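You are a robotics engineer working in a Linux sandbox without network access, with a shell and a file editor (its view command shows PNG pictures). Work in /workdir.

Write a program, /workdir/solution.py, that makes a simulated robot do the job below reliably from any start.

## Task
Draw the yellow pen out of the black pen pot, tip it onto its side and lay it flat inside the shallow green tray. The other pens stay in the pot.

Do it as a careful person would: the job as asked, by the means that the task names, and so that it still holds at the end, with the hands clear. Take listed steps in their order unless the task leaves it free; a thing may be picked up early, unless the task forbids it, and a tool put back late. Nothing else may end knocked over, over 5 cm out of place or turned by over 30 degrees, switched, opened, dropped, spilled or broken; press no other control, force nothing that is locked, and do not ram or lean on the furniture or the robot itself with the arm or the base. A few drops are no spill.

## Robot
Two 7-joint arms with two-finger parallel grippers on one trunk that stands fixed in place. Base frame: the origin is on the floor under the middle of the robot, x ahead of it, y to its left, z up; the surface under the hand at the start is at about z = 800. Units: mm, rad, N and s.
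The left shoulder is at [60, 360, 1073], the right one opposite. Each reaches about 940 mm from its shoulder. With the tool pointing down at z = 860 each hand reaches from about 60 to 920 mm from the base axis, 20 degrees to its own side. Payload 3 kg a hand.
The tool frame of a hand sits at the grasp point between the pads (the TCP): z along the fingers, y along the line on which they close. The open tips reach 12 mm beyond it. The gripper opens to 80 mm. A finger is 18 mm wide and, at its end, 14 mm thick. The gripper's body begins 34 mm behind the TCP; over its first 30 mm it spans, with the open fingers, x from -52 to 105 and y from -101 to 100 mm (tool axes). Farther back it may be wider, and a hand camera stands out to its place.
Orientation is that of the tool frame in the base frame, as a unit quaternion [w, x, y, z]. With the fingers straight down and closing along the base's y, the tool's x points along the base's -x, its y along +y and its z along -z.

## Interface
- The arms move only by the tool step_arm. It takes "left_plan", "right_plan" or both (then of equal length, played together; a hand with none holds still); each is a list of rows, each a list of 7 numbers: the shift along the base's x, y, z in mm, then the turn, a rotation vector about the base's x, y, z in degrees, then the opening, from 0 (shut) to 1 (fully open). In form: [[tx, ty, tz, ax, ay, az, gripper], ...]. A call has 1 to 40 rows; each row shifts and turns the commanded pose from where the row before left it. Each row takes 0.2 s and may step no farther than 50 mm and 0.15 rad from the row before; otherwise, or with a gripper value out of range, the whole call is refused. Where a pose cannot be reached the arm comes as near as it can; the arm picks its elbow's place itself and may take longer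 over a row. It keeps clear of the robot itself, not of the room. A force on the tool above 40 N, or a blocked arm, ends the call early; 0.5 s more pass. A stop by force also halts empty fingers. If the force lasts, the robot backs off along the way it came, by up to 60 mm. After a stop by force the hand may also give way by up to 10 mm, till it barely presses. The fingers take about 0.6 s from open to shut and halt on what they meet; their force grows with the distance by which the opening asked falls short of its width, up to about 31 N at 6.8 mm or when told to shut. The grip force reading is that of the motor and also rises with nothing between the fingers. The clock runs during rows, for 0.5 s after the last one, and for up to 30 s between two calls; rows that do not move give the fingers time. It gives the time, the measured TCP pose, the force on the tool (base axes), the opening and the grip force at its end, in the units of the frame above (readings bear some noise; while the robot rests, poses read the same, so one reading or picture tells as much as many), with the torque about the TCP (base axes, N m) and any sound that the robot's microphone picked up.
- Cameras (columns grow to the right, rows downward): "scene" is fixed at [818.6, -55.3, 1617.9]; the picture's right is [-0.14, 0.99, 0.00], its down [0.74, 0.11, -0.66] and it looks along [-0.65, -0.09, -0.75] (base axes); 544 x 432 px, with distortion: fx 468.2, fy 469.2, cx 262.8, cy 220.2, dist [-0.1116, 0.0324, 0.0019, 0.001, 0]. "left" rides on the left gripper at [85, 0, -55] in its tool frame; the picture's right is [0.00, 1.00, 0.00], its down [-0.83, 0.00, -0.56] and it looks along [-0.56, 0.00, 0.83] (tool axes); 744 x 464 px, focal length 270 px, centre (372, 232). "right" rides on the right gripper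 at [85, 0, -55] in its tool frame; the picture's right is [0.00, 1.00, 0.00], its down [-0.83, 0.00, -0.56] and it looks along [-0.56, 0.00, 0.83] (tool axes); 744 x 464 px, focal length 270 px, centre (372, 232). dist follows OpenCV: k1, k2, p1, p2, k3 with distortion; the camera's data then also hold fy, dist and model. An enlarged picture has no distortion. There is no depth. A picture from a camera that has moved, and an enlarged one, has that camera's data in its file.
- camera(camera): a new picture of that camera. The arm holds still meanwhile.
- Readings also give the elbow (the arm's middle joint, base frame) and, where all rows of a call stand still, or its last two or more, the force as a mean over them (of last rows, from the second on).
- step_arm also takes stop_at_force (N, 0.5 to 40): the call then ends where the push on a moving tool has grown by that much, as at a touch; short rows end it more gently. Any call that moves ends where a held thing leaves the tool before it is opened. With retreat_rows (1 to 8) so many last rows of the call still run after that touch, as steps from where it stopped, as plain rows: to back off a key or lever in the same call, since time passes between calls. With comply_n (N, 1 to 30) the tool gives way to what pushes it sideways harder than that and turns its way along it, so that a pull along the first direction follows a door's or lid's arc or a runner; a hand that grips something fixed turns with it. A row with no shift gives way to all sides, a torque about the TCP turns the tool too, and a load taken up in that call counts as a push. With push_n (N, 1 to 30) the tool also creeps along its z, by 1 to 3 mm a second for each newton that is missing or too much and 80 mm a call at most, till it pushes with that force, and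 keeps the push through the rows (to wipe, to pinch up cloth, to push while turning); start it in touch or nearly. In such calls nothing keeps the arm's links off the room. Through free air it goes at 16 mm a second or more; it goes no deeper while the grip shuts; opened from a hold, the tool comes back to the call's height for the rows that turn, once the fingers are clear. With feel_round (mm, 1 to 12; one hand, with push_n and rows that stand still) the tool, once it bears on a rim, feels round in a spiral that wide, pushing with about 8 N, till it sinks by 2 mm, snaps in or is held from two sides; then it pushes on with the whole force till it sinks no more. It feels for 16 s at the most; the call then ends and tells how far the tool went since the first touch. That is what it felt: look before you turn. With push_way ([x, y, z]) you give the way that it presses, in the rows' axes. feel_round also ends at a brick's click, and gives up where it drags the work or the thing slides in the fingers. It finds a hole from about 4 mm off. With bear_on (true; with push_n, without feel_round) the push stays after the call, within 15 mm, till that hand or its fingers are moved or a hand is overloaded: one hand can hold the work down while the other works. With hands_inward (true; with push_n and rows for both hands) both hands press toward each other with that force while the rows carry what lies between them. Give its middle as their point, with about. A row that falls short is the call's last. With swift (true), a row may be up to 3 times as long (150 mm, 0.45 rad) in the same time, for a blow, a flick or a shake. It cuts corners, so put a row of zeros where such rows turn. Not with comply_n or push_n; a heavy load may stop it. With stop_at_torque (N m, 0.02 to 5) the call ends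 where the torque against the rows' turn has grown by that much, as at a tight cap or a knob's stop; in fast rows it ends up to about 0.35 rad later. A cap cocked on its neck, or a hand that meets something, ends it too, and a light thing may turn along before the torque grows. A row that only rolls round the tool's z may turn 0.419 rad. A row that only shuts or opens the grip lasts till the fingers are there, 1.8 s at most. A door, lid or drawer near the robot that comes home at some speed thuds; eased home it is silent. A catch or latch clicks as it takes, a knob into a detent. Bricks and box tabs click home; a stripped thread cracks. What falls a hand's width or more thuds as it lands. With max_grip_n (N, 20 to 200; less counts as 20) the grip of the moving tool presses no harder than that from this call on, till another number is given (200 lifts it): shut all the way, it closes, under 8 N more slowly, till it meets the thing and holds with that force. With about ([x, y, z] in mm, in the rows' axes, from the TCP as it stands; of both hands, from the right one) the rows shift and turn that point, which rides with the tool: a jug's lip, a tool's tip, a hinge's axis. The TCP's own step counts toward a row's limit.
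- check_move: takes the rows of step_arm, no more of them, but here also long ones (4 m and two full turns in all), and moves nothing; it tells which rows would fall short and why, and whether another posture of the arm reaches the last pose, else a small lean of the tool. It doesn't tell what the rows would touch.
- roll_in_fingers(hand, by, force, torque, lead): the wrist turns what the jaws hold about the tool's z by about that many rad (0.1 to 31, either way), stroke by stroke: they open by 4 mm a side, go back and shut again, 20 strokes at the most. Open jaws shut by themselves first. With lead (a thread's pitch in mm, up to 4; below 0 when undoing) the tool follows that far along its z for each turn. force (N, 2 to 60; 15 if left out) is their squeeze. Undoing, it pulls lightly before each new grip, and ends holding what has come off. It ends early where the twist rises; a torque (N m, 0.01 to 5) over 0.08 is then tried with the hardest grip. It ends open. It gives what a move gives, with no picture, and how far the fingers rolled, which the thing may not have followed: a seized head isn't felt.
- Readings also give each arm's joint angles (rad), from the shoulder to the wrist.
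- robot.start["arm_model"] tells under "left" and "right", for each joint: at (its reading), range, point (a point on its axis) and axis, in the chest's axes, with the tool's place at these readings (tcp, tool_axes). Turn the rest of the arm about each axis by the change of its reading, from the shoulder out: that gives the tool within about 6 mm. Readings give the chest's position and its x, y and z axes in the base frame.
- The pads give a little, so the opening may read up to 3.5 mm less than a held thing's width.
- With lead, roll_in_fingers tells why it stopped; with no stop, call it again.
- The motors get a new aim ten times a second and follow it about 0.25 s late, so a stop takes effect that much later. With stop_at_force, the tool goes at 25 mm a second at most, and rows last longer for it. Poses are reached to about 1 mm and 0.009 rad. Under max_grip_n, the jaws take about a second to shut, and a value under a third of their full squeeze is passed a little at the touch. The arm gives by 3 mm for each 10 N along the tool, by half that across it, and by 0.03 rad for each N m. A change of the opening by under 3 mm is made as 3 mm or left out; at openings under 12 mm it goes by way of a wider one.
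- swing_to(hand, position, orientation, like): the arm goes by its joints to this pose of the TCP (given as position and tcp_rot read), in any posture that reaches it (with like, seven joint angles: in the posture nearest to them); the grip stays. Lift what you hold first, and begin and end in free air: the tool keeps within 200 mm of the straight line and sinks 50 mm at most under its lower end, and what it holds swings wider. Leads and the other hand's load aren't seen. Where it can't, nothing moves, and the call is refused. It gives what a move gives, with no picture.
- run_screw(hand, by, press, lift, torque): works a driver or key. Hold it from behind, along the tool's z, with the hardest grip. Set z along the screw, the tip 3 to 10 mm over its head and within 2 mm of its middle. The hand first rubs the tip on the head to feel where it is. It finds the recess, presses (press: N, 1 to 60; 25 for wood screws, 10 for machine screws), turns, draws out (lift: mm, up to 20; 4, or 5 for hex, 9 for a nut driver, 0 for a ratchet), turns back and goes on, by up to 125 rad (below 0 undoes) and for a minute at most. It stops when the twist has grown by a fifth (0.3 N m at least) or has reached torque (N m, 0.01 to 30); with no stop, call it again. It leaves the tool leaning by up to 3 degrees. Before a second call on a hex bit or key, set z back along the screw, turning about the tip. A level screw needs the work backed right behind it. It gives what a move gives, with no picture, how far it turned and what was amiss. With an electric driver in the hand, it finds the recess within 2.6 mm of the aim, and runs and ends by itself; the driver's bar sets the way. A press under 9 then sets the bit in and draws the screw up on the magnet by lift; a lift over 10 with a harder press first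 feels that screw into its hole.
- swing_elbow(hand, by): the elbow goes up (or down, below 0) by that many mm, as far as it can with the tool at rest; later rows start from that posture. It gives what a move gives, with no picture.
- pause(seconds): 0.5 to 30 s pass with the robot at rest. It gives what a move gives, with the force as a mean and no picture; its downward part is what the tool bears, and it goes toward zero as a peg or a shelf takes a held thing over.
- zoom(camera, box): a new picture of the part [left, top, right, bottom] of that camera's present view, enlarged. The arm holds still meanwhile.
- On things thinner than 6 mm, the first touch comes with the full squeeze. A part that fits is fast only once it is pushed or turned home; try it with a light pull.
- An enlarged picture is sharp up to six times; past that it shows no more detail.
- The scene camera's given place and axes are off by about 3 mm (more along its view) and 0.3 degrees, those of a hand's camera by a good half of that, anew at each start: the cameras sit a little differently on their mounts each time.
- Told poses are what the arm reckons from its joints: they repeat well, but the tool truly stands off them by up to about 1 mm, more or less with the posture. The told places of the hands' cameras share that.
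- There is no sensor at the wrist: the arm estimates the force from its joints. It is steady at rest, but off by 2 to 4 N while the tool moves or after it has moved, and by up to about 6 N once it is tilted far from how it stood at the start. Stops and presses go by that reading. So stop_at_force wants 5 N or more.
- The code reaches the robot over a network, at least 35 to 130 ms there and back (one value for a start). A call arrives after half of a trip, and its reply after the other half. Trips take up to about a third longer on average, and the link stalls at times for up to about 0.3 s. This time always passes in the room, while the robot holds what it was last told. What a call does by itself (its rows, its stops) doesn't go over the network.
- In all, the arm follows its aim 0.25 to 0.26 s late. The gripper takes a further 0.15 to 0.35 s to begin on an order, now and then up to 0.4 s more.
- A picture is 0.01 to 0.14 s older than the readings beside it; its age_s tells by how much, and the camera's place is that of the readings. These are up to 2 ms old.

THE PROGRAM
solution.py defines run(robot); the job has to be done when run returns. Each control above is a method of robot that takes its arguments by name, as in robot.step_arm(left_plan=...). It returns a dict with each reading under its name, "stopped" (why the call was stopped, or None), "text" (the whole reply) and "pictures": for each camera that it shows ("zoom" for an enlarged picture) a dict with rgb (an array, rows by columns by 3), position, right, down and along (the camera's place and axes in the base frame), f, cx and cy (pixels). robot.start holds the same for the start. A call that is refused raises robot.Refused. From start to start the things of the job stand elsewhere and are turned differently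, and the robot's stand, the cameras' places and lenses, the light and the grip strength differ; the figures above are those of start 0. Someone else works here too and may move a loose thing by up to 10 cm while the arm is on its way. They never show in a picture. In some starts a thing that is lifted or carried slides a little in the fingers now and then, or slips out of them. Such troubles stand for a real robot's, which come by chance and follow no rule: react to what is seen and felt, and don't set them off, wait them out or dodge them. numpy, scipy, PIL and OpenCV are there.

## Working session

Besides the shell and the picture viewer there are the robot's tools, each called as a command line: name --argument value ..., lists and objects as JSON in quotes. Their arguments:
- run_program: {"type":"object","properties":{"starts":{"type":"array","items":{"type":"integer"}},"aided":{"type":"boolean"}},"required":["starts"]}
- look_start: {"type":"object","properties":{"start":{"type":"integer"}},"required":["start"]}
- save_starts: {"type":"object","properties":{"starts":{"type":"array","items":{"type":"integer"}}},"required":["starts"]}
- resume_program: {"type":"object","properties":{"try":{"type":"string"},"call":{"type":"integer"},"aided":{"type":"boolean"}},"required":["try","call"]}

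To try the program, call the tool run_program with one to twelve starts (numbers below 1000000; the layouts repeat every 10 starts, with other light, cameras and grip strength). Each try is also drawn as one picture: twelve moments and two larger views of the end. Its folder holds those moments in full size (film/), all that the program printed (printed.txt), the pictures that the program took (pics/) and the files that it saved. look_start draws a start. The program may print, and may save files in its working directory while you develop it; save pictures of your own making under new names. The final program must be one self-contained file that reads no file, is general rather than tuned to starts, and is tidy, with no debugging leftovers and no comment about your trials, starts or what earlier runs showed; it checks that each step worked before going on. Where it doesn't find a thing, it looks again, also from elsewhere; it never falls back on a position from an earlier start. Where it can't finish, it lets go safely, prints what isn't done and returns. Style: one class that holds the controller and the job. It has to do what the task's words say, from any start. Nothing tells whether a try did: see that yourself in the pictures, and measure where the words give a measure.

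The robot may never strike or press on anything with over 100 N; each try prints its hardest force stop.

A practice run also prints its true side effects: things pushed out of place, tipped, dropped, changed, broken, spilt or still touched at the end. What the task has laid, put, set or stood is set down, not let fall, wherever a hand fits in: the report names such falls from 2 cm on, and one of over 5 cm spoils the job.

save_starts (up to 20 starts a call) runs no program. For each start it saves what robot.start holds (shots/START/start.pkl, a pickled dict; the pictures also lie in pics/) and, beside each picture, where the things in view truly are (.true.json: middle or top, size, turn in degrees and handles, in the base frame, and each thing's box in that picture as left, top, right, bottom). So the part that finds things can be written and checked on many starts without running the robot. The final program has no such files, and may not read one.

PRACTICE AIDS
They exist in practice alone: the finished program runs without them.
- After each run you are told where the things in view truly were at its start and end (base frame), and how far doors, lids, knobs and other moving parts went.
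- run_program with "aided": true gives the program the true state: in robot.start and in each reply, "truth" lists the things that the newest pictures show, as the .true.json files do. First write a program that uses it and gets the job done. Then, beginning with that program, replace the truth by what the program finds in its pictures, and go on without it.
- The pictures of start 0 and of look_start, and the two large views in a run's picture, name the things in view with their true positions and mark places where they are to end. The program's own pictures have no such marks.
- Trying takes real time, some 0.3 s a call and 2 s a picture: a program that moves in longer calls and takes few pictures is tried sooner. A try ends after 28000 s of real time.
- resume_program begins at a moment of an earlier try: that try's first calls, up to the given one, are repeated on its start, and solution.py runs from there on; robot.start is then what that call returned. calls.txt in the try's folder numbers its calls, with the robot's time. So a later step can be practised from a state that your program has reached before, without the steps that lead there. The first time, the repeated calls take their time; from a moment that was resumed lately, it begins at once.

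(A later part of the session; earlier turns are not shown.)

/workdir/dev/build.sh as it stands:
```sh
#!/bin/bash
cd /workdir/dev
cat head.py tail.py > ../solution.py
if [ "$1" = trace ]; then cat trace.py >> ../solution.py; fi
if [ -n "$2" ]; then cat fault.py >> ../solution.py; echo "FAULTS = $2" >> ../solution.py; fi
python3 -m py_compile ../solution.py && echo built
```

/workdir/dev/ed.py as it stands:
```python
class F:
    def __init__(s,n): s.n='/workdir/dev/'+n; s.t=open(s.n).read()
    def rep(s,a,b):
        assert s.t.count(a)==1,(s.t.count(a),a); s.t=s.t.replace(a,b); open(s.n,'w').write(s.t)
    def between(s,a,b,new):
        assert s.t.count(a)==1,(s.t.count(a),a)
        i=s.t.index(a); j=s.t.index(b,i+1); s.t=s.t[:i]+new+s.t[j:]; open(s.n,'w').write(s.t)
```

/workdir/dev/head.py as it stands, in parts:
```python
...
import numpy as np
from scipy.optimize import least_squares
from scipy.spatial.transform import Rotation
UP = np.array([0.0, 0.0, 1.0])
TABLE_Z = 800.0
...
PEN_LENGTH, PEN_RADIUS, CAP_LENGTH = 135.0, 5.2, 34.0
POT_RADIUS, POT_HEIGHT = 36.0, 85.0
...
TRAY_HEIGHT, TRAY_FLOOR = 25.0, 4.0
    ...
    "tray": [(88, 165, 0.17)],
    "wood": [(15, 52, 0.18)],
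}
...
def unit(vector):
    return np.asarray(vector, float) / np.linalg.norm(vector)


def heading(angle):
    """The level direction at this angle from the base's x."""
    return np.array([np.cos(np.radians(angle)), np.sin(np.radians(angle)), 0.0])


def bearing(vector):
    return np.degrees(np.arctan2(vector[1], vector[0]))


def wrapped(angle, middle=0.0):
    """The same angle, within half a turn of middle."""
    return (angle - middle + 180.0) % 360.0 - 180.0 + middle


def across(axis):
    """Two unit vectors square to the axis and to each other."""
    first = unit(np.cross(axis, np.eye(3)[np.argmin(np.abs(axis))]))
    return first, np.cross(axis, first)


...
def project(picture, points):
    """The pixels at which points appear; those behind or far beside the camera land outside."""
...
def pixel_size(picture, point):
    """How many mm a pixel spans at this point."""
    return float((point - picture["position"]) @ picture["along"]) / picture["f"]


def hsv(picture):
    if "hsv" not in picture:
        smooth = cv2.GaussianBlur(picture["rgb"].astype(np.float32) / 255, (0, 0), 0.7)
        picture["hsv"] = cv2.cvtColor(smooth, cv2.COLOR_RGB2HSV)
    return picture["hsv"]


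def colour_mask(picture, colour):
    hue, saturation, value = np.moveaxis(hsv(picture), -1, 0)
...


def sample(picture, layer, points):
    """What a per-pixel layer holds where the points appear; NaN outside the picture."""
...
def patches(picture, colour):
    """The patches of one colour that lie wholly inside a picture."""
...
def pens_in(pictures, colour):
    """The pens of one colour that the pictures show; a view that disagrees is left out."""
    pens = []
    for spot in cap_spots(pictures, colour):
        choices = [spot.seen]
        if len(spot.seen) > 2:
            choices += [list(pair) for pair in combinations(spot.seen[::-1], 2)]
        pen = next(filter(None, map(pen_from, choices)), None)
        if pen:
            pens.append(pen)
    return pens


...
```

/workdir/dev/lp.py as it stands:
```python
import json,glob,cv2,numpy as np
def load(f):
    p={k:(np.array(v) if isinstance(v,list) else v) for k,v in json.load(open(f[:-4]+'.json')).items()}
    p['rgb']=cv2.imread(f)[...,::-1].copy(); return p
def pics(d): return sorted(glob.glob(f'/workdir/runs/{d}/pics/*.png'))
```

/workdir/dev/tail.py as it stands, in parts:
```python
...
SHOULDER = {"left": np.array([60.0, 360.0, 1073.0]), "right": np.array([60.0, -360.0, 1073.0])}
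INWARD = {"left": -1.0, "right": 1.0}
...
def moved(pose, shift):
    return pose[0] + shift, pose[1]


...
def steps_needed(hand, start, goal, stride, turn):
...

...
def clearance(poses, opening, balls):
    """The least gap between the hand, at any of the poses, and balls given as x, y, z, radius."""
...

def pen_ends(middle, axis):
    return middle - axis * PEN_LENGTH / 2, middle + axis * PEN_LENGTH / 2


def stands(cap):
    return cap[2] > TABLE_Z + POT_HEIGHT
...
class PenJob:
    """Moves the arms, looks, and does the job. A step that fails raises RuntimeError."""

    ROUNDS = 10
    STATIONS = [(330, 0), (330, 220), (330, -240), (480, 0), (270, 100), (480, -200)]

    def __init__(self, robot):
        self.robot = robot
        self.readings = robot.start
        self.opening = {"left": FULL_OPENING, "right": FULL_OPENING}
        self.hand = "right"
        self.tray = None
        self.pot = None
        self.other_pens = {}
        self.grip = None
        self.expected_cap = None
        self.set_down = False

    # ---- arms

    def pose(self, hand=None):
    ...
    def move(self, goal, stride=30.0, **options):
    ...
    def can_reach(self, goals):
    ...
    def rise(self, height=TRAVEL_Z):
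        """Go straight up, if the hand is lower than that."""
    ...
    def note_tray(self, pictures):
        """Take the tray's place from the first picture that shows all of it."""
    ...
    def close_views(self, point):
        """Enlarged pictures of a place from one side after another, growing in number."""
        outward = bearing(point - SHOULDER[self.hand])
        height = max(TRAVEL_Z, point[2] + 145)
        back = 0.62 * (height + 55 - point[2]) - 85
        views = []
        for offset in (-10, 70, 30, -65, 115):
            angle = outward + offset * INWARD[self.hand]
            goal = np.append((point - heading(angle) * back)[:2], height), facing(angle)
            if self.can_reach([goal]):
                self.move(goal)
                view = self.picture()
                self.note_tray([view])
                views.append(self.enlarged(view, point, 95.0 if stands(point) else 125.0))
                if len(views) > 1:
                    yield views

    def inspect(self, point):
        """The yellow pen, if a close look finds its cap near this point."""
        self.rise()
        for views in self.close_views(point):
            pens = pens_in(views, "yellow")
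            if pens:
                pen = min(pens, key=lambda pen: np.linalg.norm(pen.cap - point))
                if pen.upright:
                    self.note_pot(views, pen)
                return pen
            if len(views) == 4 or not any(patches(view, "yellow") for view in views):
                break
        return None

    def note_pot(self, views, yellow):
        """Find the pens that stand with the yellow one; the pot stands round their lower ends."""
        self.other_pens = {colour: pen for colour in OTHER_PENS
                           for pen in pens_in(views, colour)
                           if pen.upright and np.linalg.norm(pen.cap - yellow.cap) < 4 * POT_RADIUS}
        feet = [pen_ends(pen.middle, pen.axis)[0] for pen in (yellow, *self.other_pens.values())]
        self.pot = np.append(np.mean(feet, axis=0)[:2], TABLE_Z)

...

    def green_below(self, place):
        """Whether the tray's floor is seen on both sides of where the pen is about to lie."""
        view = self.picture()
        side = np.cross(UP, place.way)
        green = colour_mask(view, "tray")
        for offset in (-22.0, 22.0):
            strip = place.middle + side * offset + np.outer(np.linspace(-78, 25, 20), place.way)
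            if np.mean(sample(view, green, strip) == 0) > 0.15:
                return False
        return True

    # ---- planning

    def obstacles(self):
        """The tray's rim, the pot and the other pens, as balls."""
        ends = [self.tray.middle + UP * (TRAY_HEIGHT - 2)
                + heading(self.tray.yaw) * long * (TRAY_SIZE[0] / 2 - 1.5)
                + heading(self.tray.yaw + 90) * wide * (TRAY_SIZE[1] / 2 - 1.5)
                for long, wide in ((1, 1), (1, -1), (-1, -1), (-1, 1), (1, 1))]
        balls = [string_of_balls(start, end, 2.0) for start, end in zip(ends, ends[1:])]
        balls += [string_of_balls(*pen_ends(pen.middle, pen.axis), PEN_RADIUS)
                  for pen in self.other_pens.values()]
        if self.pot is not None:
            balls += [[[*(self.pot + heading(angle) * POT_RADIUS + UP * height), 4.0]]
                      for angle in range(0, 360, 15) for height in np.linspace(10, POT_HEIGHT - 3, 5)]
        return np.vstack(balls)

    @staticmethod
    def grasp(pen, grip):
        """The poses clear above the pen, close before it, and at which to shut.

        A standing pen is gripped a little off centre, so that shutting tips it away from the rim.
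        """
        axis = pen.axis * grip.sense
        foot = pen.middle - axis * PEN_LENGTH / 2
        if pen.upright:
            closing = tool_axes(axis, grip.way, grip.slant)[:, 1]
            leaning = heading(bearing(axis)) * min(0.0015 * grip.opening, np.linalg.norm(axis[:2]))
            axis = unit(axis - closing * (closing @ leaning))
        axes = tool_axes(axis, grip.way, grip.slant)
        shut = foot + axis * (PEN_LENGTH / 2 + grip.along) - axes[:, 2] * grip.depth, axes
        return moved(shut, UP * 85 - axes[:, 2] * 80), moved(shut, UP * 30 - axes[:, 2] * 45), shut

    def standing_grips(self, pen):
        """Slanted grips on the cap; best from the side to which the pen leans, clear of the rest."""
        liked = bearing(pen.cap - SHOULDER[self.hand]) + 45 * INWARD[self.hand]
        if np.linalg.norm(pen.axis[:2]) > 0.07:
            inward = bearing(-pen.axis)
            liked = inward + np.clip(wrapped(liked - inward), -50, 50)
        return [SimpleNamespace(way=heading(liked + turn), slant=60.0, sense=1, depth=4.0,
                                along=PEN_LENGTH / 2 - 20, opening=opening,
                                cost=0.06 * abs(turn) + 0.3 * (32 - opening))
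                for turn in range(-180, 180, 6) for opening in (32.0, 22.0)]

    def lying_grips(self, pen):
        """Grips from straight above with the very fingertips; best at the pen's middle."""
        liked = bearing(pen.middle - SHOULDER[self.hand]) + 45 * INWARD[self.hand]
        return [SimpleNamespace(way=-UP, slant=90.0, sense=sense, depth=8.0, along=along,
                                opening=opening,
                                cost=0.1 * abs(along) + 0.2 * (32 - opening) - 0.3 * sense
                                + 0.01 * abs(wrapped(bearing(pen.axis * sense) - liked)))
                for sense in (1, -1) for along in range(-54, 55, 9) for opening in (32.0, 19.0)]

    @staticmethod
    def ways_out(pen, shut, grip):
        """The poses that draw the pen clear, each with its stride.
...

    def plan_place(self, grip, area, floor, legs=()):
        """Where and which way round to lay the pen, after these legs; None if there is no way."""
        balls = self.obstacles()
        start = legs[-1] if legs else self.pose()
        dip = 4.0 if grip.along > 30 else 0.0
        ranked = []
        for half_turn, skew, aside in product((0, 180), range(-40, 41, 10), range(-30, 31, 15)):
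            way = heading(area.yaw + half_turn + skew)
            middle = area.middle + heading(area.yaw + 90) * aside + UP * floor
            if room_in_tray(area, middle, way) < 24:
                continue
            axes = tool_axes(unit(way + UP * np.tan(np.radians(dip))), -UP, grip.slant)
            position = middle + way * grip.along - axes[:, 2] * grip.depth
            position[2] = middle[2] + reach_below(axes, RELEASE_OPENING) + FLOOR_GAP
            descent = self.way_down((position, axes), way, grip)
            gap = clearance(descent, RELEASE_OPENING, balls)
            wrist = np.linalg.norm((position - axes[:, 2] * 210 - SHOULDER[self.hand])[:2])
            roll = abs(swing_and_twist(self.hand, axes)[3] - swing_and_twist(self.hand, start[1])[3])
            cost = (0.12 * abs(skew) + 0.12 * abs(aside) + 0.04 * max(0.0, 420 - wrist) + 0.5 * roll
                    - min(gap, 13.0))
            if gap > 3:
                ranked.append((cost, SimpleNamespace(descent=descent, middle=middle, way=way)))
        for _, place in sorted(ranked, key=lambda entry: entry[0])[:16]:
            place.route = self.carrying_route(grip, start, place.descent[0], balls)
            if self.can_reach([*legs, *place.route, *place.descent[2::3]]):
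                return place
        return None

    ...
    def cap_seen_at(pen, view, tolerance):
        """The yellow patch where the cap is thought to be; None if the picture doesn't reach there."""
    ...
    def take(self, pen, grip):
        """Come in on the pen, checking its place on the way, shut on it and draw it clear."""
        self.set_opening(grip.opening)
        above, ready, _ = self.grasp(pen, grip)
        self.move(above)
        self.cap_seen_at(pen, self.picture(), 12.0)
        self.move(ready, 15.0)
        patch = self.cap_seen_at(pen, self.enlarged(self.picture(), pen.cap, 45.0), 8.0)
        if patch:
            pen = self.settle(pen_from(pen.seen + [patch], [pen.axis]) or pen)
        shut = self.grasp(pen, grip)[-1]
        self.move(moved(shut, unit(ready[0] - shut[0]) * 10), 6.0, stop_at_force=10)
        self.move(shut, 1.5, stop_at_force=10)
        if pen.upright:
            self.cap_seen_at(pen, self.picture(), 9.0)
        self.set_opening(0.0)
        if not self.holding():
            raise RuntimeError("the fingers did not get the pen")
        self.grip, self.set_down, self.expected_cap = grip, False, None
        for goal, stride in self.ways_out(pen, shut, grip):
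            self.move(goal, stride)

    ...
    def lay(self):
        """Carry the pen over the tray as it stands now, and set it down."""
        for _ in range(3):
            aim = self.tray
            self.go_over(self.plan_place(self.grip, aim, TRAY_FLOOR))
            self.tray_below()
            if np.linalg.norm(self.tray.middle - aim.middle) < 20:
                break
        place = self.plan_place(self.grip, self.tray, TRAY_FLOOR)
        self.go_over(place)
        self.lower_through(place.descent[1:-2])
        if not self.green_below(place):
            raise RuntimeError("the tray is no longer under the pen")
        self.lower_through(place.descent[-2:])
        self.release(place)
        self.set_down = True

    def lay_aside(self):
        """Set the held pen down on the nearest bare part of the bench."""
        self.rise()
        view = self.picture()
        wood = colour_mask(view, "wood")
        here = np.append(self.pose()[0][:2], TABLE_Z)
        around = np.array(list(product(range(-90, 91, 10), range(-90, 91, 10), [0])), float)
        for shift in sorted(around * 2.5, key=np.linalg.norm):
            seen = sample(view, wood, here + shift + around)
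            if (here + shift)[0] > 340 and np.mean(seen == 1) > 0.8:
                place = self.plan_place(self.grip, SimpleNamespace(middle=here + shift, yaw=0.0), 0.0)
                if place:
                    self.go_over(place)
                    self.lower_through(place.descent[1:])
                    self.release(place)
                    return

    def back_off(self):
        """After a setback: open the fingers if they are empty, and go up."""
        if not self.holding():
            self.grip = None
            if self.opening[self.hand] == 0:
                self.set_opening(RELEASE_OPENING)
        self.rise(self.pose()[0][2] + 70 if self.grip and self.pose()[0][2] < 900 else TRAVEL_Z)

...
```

View /workdir/pics/m.png

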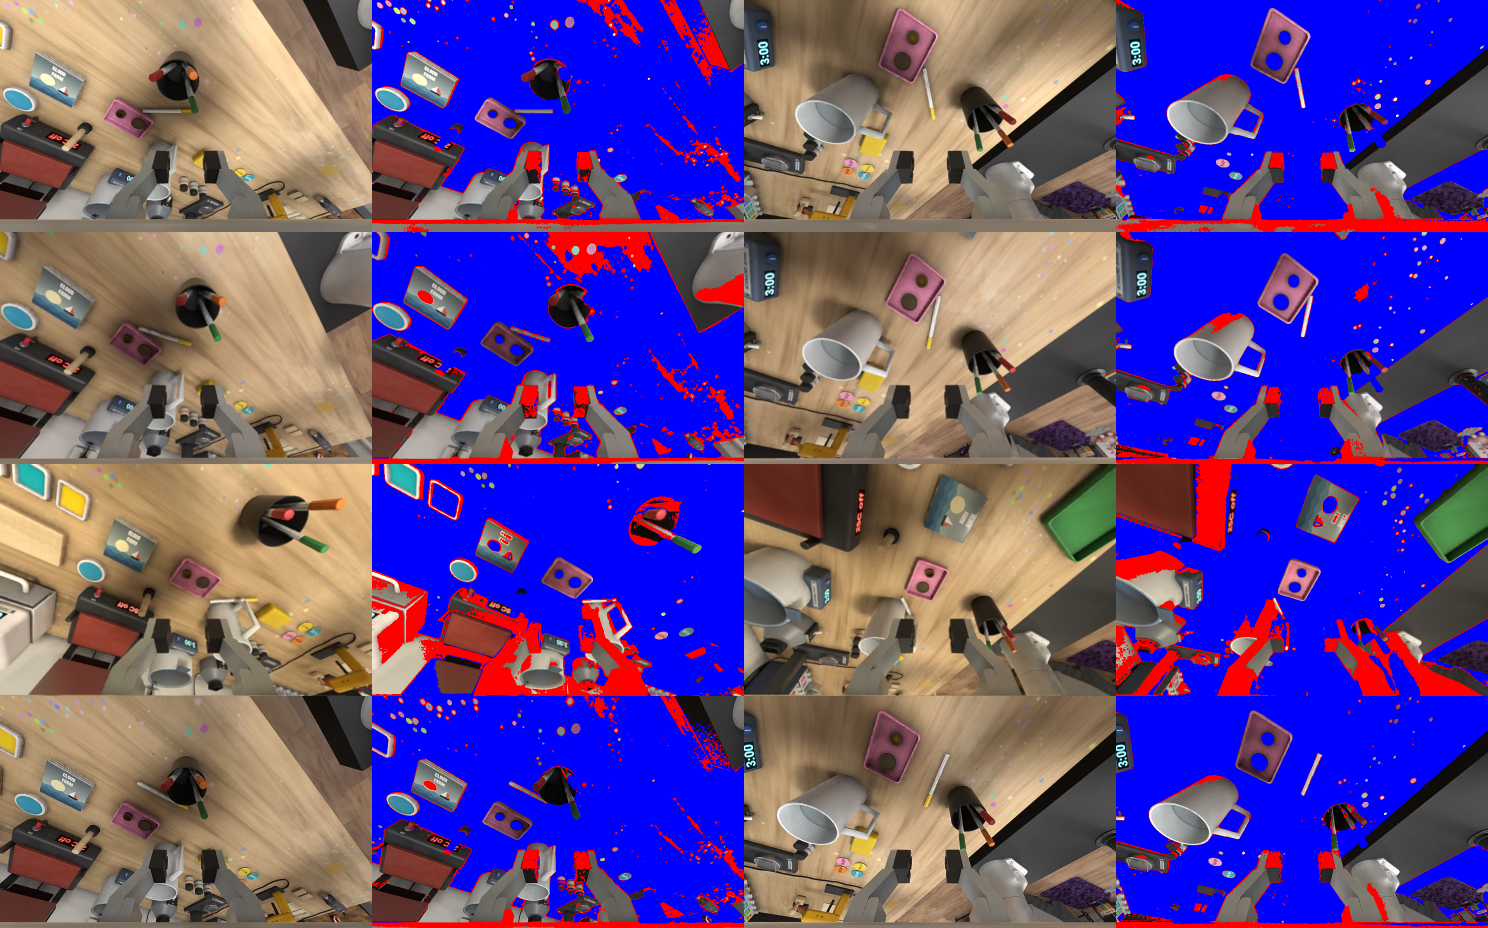

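```bash
cd /workdir/dev && python3 - <<'E'
from ed import F
h=F('head.py')
h.rep('''        choices = [spot.seen]
        if len(spot.seen) > 2:
            choices += [list(pair) for pair in combinations(spot.seen[::-1], 2)]
        pen = next''','''        choices = [list(some) for count in range(len(spot.seen), 1, -1)
                   for some in combinations(spot.seen[::-1], count)]
        pen = next''')
h.rep('a view that disagrees is left out','views that disagree are left out')
h.rep('''def across(axis):''','''def pen_ends(middle, axis):
    return middle - axis * PEN_LENGTH / 2, middle + axis * PEN_LENGTH / 2


def across(axis):''')
h.rep('''    "wood": [(15, 52, 0.18)],''','''    "wood": [(15, 48, 0.15)],''')
h.t+='''

def bare_bench(picture):
    """Where a picture shows the bench's wood; pale things with a warm cast are left out."""
    wood, saturation = colour_mask(picture, "wood"), hsv(picture)[..., 1]
    usual = np.median(saturation[wood]) if wood.any() else 1.0
    bare = (wood & (saturation > 0.68 * usual)).astype(np.uint8)
    return cv2.morphologyEx(bare, cv2.MORPH_CLOSE, np.ones((5, 5), np.uint8))


def clutter_round(pen, pot, pictures):
    """Balls that fill what stands near a lying pen, the pot and the tray apart.

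    A place is empty if a view shows bench, tray or pen behind it, or if nothing holds it up.
    """
    cell = 8.0
    span = np.arange(-20, 21) * cell
    zs, xs, ys = np.meshgrid(TABLE_Z + np.arange(11, 170, cell), pen.middle[0] + span,
                             pen.middle[1] + span, indexing="ij")
    places = np.stack([xs, ys, zs], axis=-1)
    behind = []
    for picture in pictures:
        clear = bare_bench(picture) | colour_mask(picture, "tray")
        ends = np.clip(project(picture, pen_ends(pen.middle, pen.axis)), -1e4, 1e4).astype(int)
        width = 3.5 * PEN_RADIUS / max(pixel_size(picture, pen.middle), 0.3)
        cv2.line(clear, ends[0].tolist(), ends[1].tolist(), 1, 1 + int(width))
        behind.append(sample(picture, clear, places).reshape(zs.shape))
    filled = (np.sum(np.equal(behind, 0), axis=0) > 1) & ~np.any(np.equal(behind, 1), axis=0)
    if pot is not None:
        filled &= np.hypot(xs - pot[0], ys - pot[1]) > POT_RADIUS + 16
    for below, level in zip(filled, filled[1:]):
        level &= cv2.dilate(below.astype(np.uint8), np.ones((3, 3), np.uint8)) > 0
    surface = filled & ~binary_erosion(filled)
    return np.column_stack([places[surface], np.full(surface.sum(), cell / 2)])
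'''
h.rep('from scipy.optimize','from scipy.ndimage import binary_erosion\nfrom scipy.optimize')
t=F('tail.py')
t.rep('''def pen_ends(middle, axis):
    return middle - axis * PEN_LENGTH / 2, middle + axis * PEN_LENGTH / 2


''','')
t.rep('ROUNDS = 10','ROUNDS = 12')
t.rep('''        self.other_pens = {}
        self.grip = None
''','''        self.other_pens = {}
        self.clutter = np.empty((0, 4))
        self.wide_views = []
        self.failed_grasps = []
        self.disturbed = False
        self.grip = None
''')
t.rep('''        views = []
        for offset in (-10, 70, 30, -65, 115):''','''        views, self.wide_views = [], []
        for offset in (-10, 70, 30, 115, -65):''')
t.rep('''                self.note_tray([view])
''','''                self.note_tray([view])
                self.wide_views.append(view)
''')
t.between('    def inspect(self','    def note_pot(','''    def inspect(self, point):
        """The yellow pen, if a close look finds its cap near this point.

        One that has slipped or been missed is looked at from every side, and so is what lies round it.
        """
        self.rise()
        pen = None
        for views in self.close_views(point):
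            pen = min(pens_in(views, "yellow"), key=lambda pen: np.linalg.norm(pen.cap - point),
                      default=None)
            if (pen and not self.disturbed) or (
                    len(views) > 2 and not any(patches(view, "yellow") for view in views)):
                break
        if pen and pen.upright:
            self.note_pot(views, pen)
        elif pen:
            self.clutter = clutter_round(pen, self.pot, [*self.wide_views, self.picture("scene")])
        return pen

''')
t.rep('np.append(np.mean(feet, axis=0)[:2], TABLE_Z)','np.append(np.median(feet, axis=0)[:2], TABLE_Z)')
t.between('    def green_below(','    # ---- planning','''    def green_below(self):
        """Whether the tray's floor is seen where it should be, beside the pen and the fingers."""
        view = self.picture()
        position, axes = self.pose()
        floor = np.array([self.tray.middle + heading(self.tray.yaw) * long + UP * TRAY_FLOOR
                          + heading(self.tray.yaw + 90) * wide
                          for long, wide in product(range(-75, 76, 10), range(-45, 46, 10))])
        ahead, beside, _ = ((floor - position) @ axes).T
        seen = sample(view, colour_mask(view, "tray"), floor[(ahead > 15) & (np.abs(beside) > 18)])
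        return np.sum(seen == 0) <= 0.15 * len(seen) + 2

''')
t.rep('if not self.green_below(place):','if not self.green_below():')
t.rep('''        """The tray's rim, the pot and the other pens, as balls."""''','''        """The tray's rim, the pot, the other pens and the clutter that was seen, as balls."""''')
t.rep('        return np.vstack(balls)','        return np.vstack([*balls, self.clutter])')
t.rep('''        shut = foot + axis * (PEN_LENGTH / 2 + grip.along) - axes[:, 2] * grip.depth, axes
        return moved(shut, UP * 85 - axes[:, 2] * 80), moved(shut, UP * 30 - axes[:, 2] * 45), shut
''','''        axes = Rotation.from_rotvec(UP * np.radians(grip.skew)).as_matrix() @ axes
        shut = foot + axis * (PEN_LENGTH / 2 + grip.along) - axes[:, 2] * grip.depth, axes
        back = -axes[:, 2] if pen.upright else UP
        return moved(shut, UP * 85 + back * 80), moved(shut, UP * 30 + back * 45), shut
''')
t.rep('''        A standing pen is gripped a little off centre, so that shutting tips it away from the rim.
''','''        A standing pen is gripped a little off centre, so that shutting tips it away from the rim.
        A lying one may be met askew; shutting then turns it square.
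''')
t.rep('slant=60.0, sense=1, depth=4.0,','slant=60.0, skew=0.0, sense=1, depth=4.0,')
t.between('    def lying_grips(','    @staticmethod\n    def ways_out','''    def lying_grips(self, pen):
        """Grips from above with the very fingertips; best square to the pen and at its middle."""
        liked = bearing(pen.middle - SHOULDER[self.hand]) + 45 * INWARD[self.hand]
        return [SimpleNamespace(way=-UP, slant=90.0 + lean, skew=skew, sense=sense, along=along,
                                depth=8.0 + 0.16 * abs(lean), opening=opening + 0.35 * abs(skew),
                                cost=0.06 * (abs(along) + abs(skew)) + 0.2 * (abs(lean) + 32 - opening)
                                + 0.02 * abs(wrapped(bearing(pen.axis * sense) + skew - liked)))
                for sense, along, skew, lean, opening in product(
                    (1, -1), range(-54, 55, 9), (-40, -20, 0, 20, 40), (-15, 0, 15), (32, 19))]

''')
t.between('    @staticmethod\n    def ways_out','    def plan_place(','''    def ways_out(self, pen, shut, grip):
        """The poses that draw the pen clear, each with its stride.

        A standing pen goes up more steeply than it leans, so that it doesn't rub on the rim and rock
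        the pot; once out, it leaves the other pens on the tray's side and begins to tip.
        """
        if not pen.upright:
            return [(moved(shut, UP * 12), 3.0), (moved(shut, UP * 165), 14.0)]
        outward = heading(bearing(pen.axis))
        slope = pen.axis @ outward / pen.axis[2]
        way = UP + outward * max(0.0, slope - 0.19)
        eased = moved(shut, way * 10 - outward * min(1.5, 10 * slope))
        drawn = moved(eased, way * (POT_HEIGHT + 18))
        turn = np.clip(wrapped(bearing(self.tray.middle - pen.middle) - bearing(outward)), -70, 70)
        tipping = Rotation.from_rotvec(unit(np.cross(pen.axis, grip.way)) * np.radians(15))
        tipped = (drawn[0] + heading(bearing(outward) + turn) * 70 + UP * 30,
                  tipping.as_matrix() @ drawn[1])
        return [(eased, 3.0), (drawn, 12.0), (tipped, 16.0)]

    def plan_grip(self, pen):
        """The grip with the most room from which the arm also reaches the tray, or None."""
        balls = self.obstacles()
        ranked = []
        for grip in self.standing_grips(pen) if pen.upright else self.lying_grips(pen):
            above, ready, shut = self.grasp(pen, grip)
            poses = [moved(shut, (ready[0] - shut[0]) * share) for share in np.linspace(0, 1, 6)]
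            gap = clearance([*poses, above], grip.opening, balls)
            failures = sum(steps_needed(self.hand, failed, shut, 28.0, 0.3) == 1
                           for failed in self.failed_grasps)
            if gap > 0.5:
                ranked.append((grip.cost - min(gap, 9.0) + 8 * failures, grip))
        out_of_reach = []
        for _, grip in sorted(ranked, key=lambda entry: entry[0]):
            legs = list(self.grasp(pen, grip))
            if any(steps_needed(self.hand, pose, legs[-1], 40.0, 0.08) == 1 for pose in out_of_reach):
                continue
            out_of_reach.append(legs[-1])
            legs += [pose for pose, _ in self.ways_out(pen, legs[-1], grip)]
            if self.can_reach(legs) and self.plan_place(grip, self.tray, TRAY_FLOOR, legs):
                return grip
        return None

''')
t.rep('''        above, ready, _ = self.grasp(pen, grip)
        self.move(above)
        self.cap_seen_at(pen, self.picture(), 12.0)
        self.move(ready, 15.0)
''','''        above, ready, _ = self.grasp(pen, grip)
        self.move(above)
        self.cap_seen_at(pen, self.picture(), 12.0)
        self.failed_grasps.append(self.grasp(pen, grip)[-1])
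        self.move(ready, 6.0, stop_at_force=10)
''')
t.rep('''        self.grip, self.set_down, self.expected_cap = grip, False, None
''','''        self.grip, self.set_down, self.expected_cap = grip, False, None
        self.failed_grasps.clear()
''')
t.rep('''        self.set_down = True
''','''        self.set_down, self.disturbed = True, False
''')
t.rep('''        """After a setback: open the fingers if they are empty, and go up."""
''','''        """After a setback: open the fingers if they are empty, and go up."""
        self.disturbed = True
''')
t.rep('wood = colour_mask(view, "wood")','wood = bare_bench(view)')
E
./build.sh trace '[("draw",0.3),("draw",0.6),("draw",0.95),("tip",0.3),("tip",0.8),("carry",0.15),("carry",0.35),("carry",0.5),("carry",0.7)]'
cat > cl.py <<'E'
import sys,glob,numpy as np,cv2,time
from lp import *
exec(open('head.py').read()); exec(open('tail.py').read())
ims=[]
for d,m,ax,pot in (('010_start4',(551,166,805),(-.64,.77,0),(450,120)),('010_start5',(468,139,805),(-.41,.91,0),(350,120)),('010_start7',(593,288,805),(-.58,.81,0),(400,170)),('010_start3',(528,115,805),(-.15,.99,0),(450,120))):
    al=[f for f in pics(d) if 'zoom' not in f and int(f.split('/')[-1][:3])>40]
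    fs=[f for f in al if 'scene' not in f and abs(load(f)['position'][2]-1100)<8][:4]+[f for f in al if 'scene' in f][:1]
    pen=SimpleNamespace(middle=np.array(m,float),axis=np.array(ax),upright=False)
    t=time.time(); B=clutter_round(pen,np.array([*pot,800.]),[load(f) for f in fs]); print(d,len(fs),len(B),time.time()-t)
    im=np.zeros((360,360,3),np.uint8)
    for b in B[np.argsort(B[:,2])]:
        c=cv2.applyColorMap(np.uint8([[min(255,(b[2]-800)*1.5)]]),cv2.COLORMAP_JET)[0,0].tolist()
        cv2.circle(im,(int(180-(b[1]-m[1])),int(180-(b[0]-m[0]))),4,c,-1)
    e=[(int(180-(q[1]-m[1])),int(180-(q[0]-m[0]))) for q in pen_ends(pen.middle,pen.axis)]
    cv2.line(im,*e,(255,255,255),8); cv2.circle(im,(180-(pot[1]-m[1]),180-(pot[0]-m[0])),35,(200,200,200),2)
    ims.append(im)
cv2.imwrite('/workdir/pics/m.png',np.hstack(ims))
E
python3 cl.py
```

```text
built
010_start4 5 1163 0.12499475479125977
010_start5 5 1856 0.12588858604431152
010_start7 5 850 0.11739206314086914
010_start3 5 1065 0.12232804298400879
```

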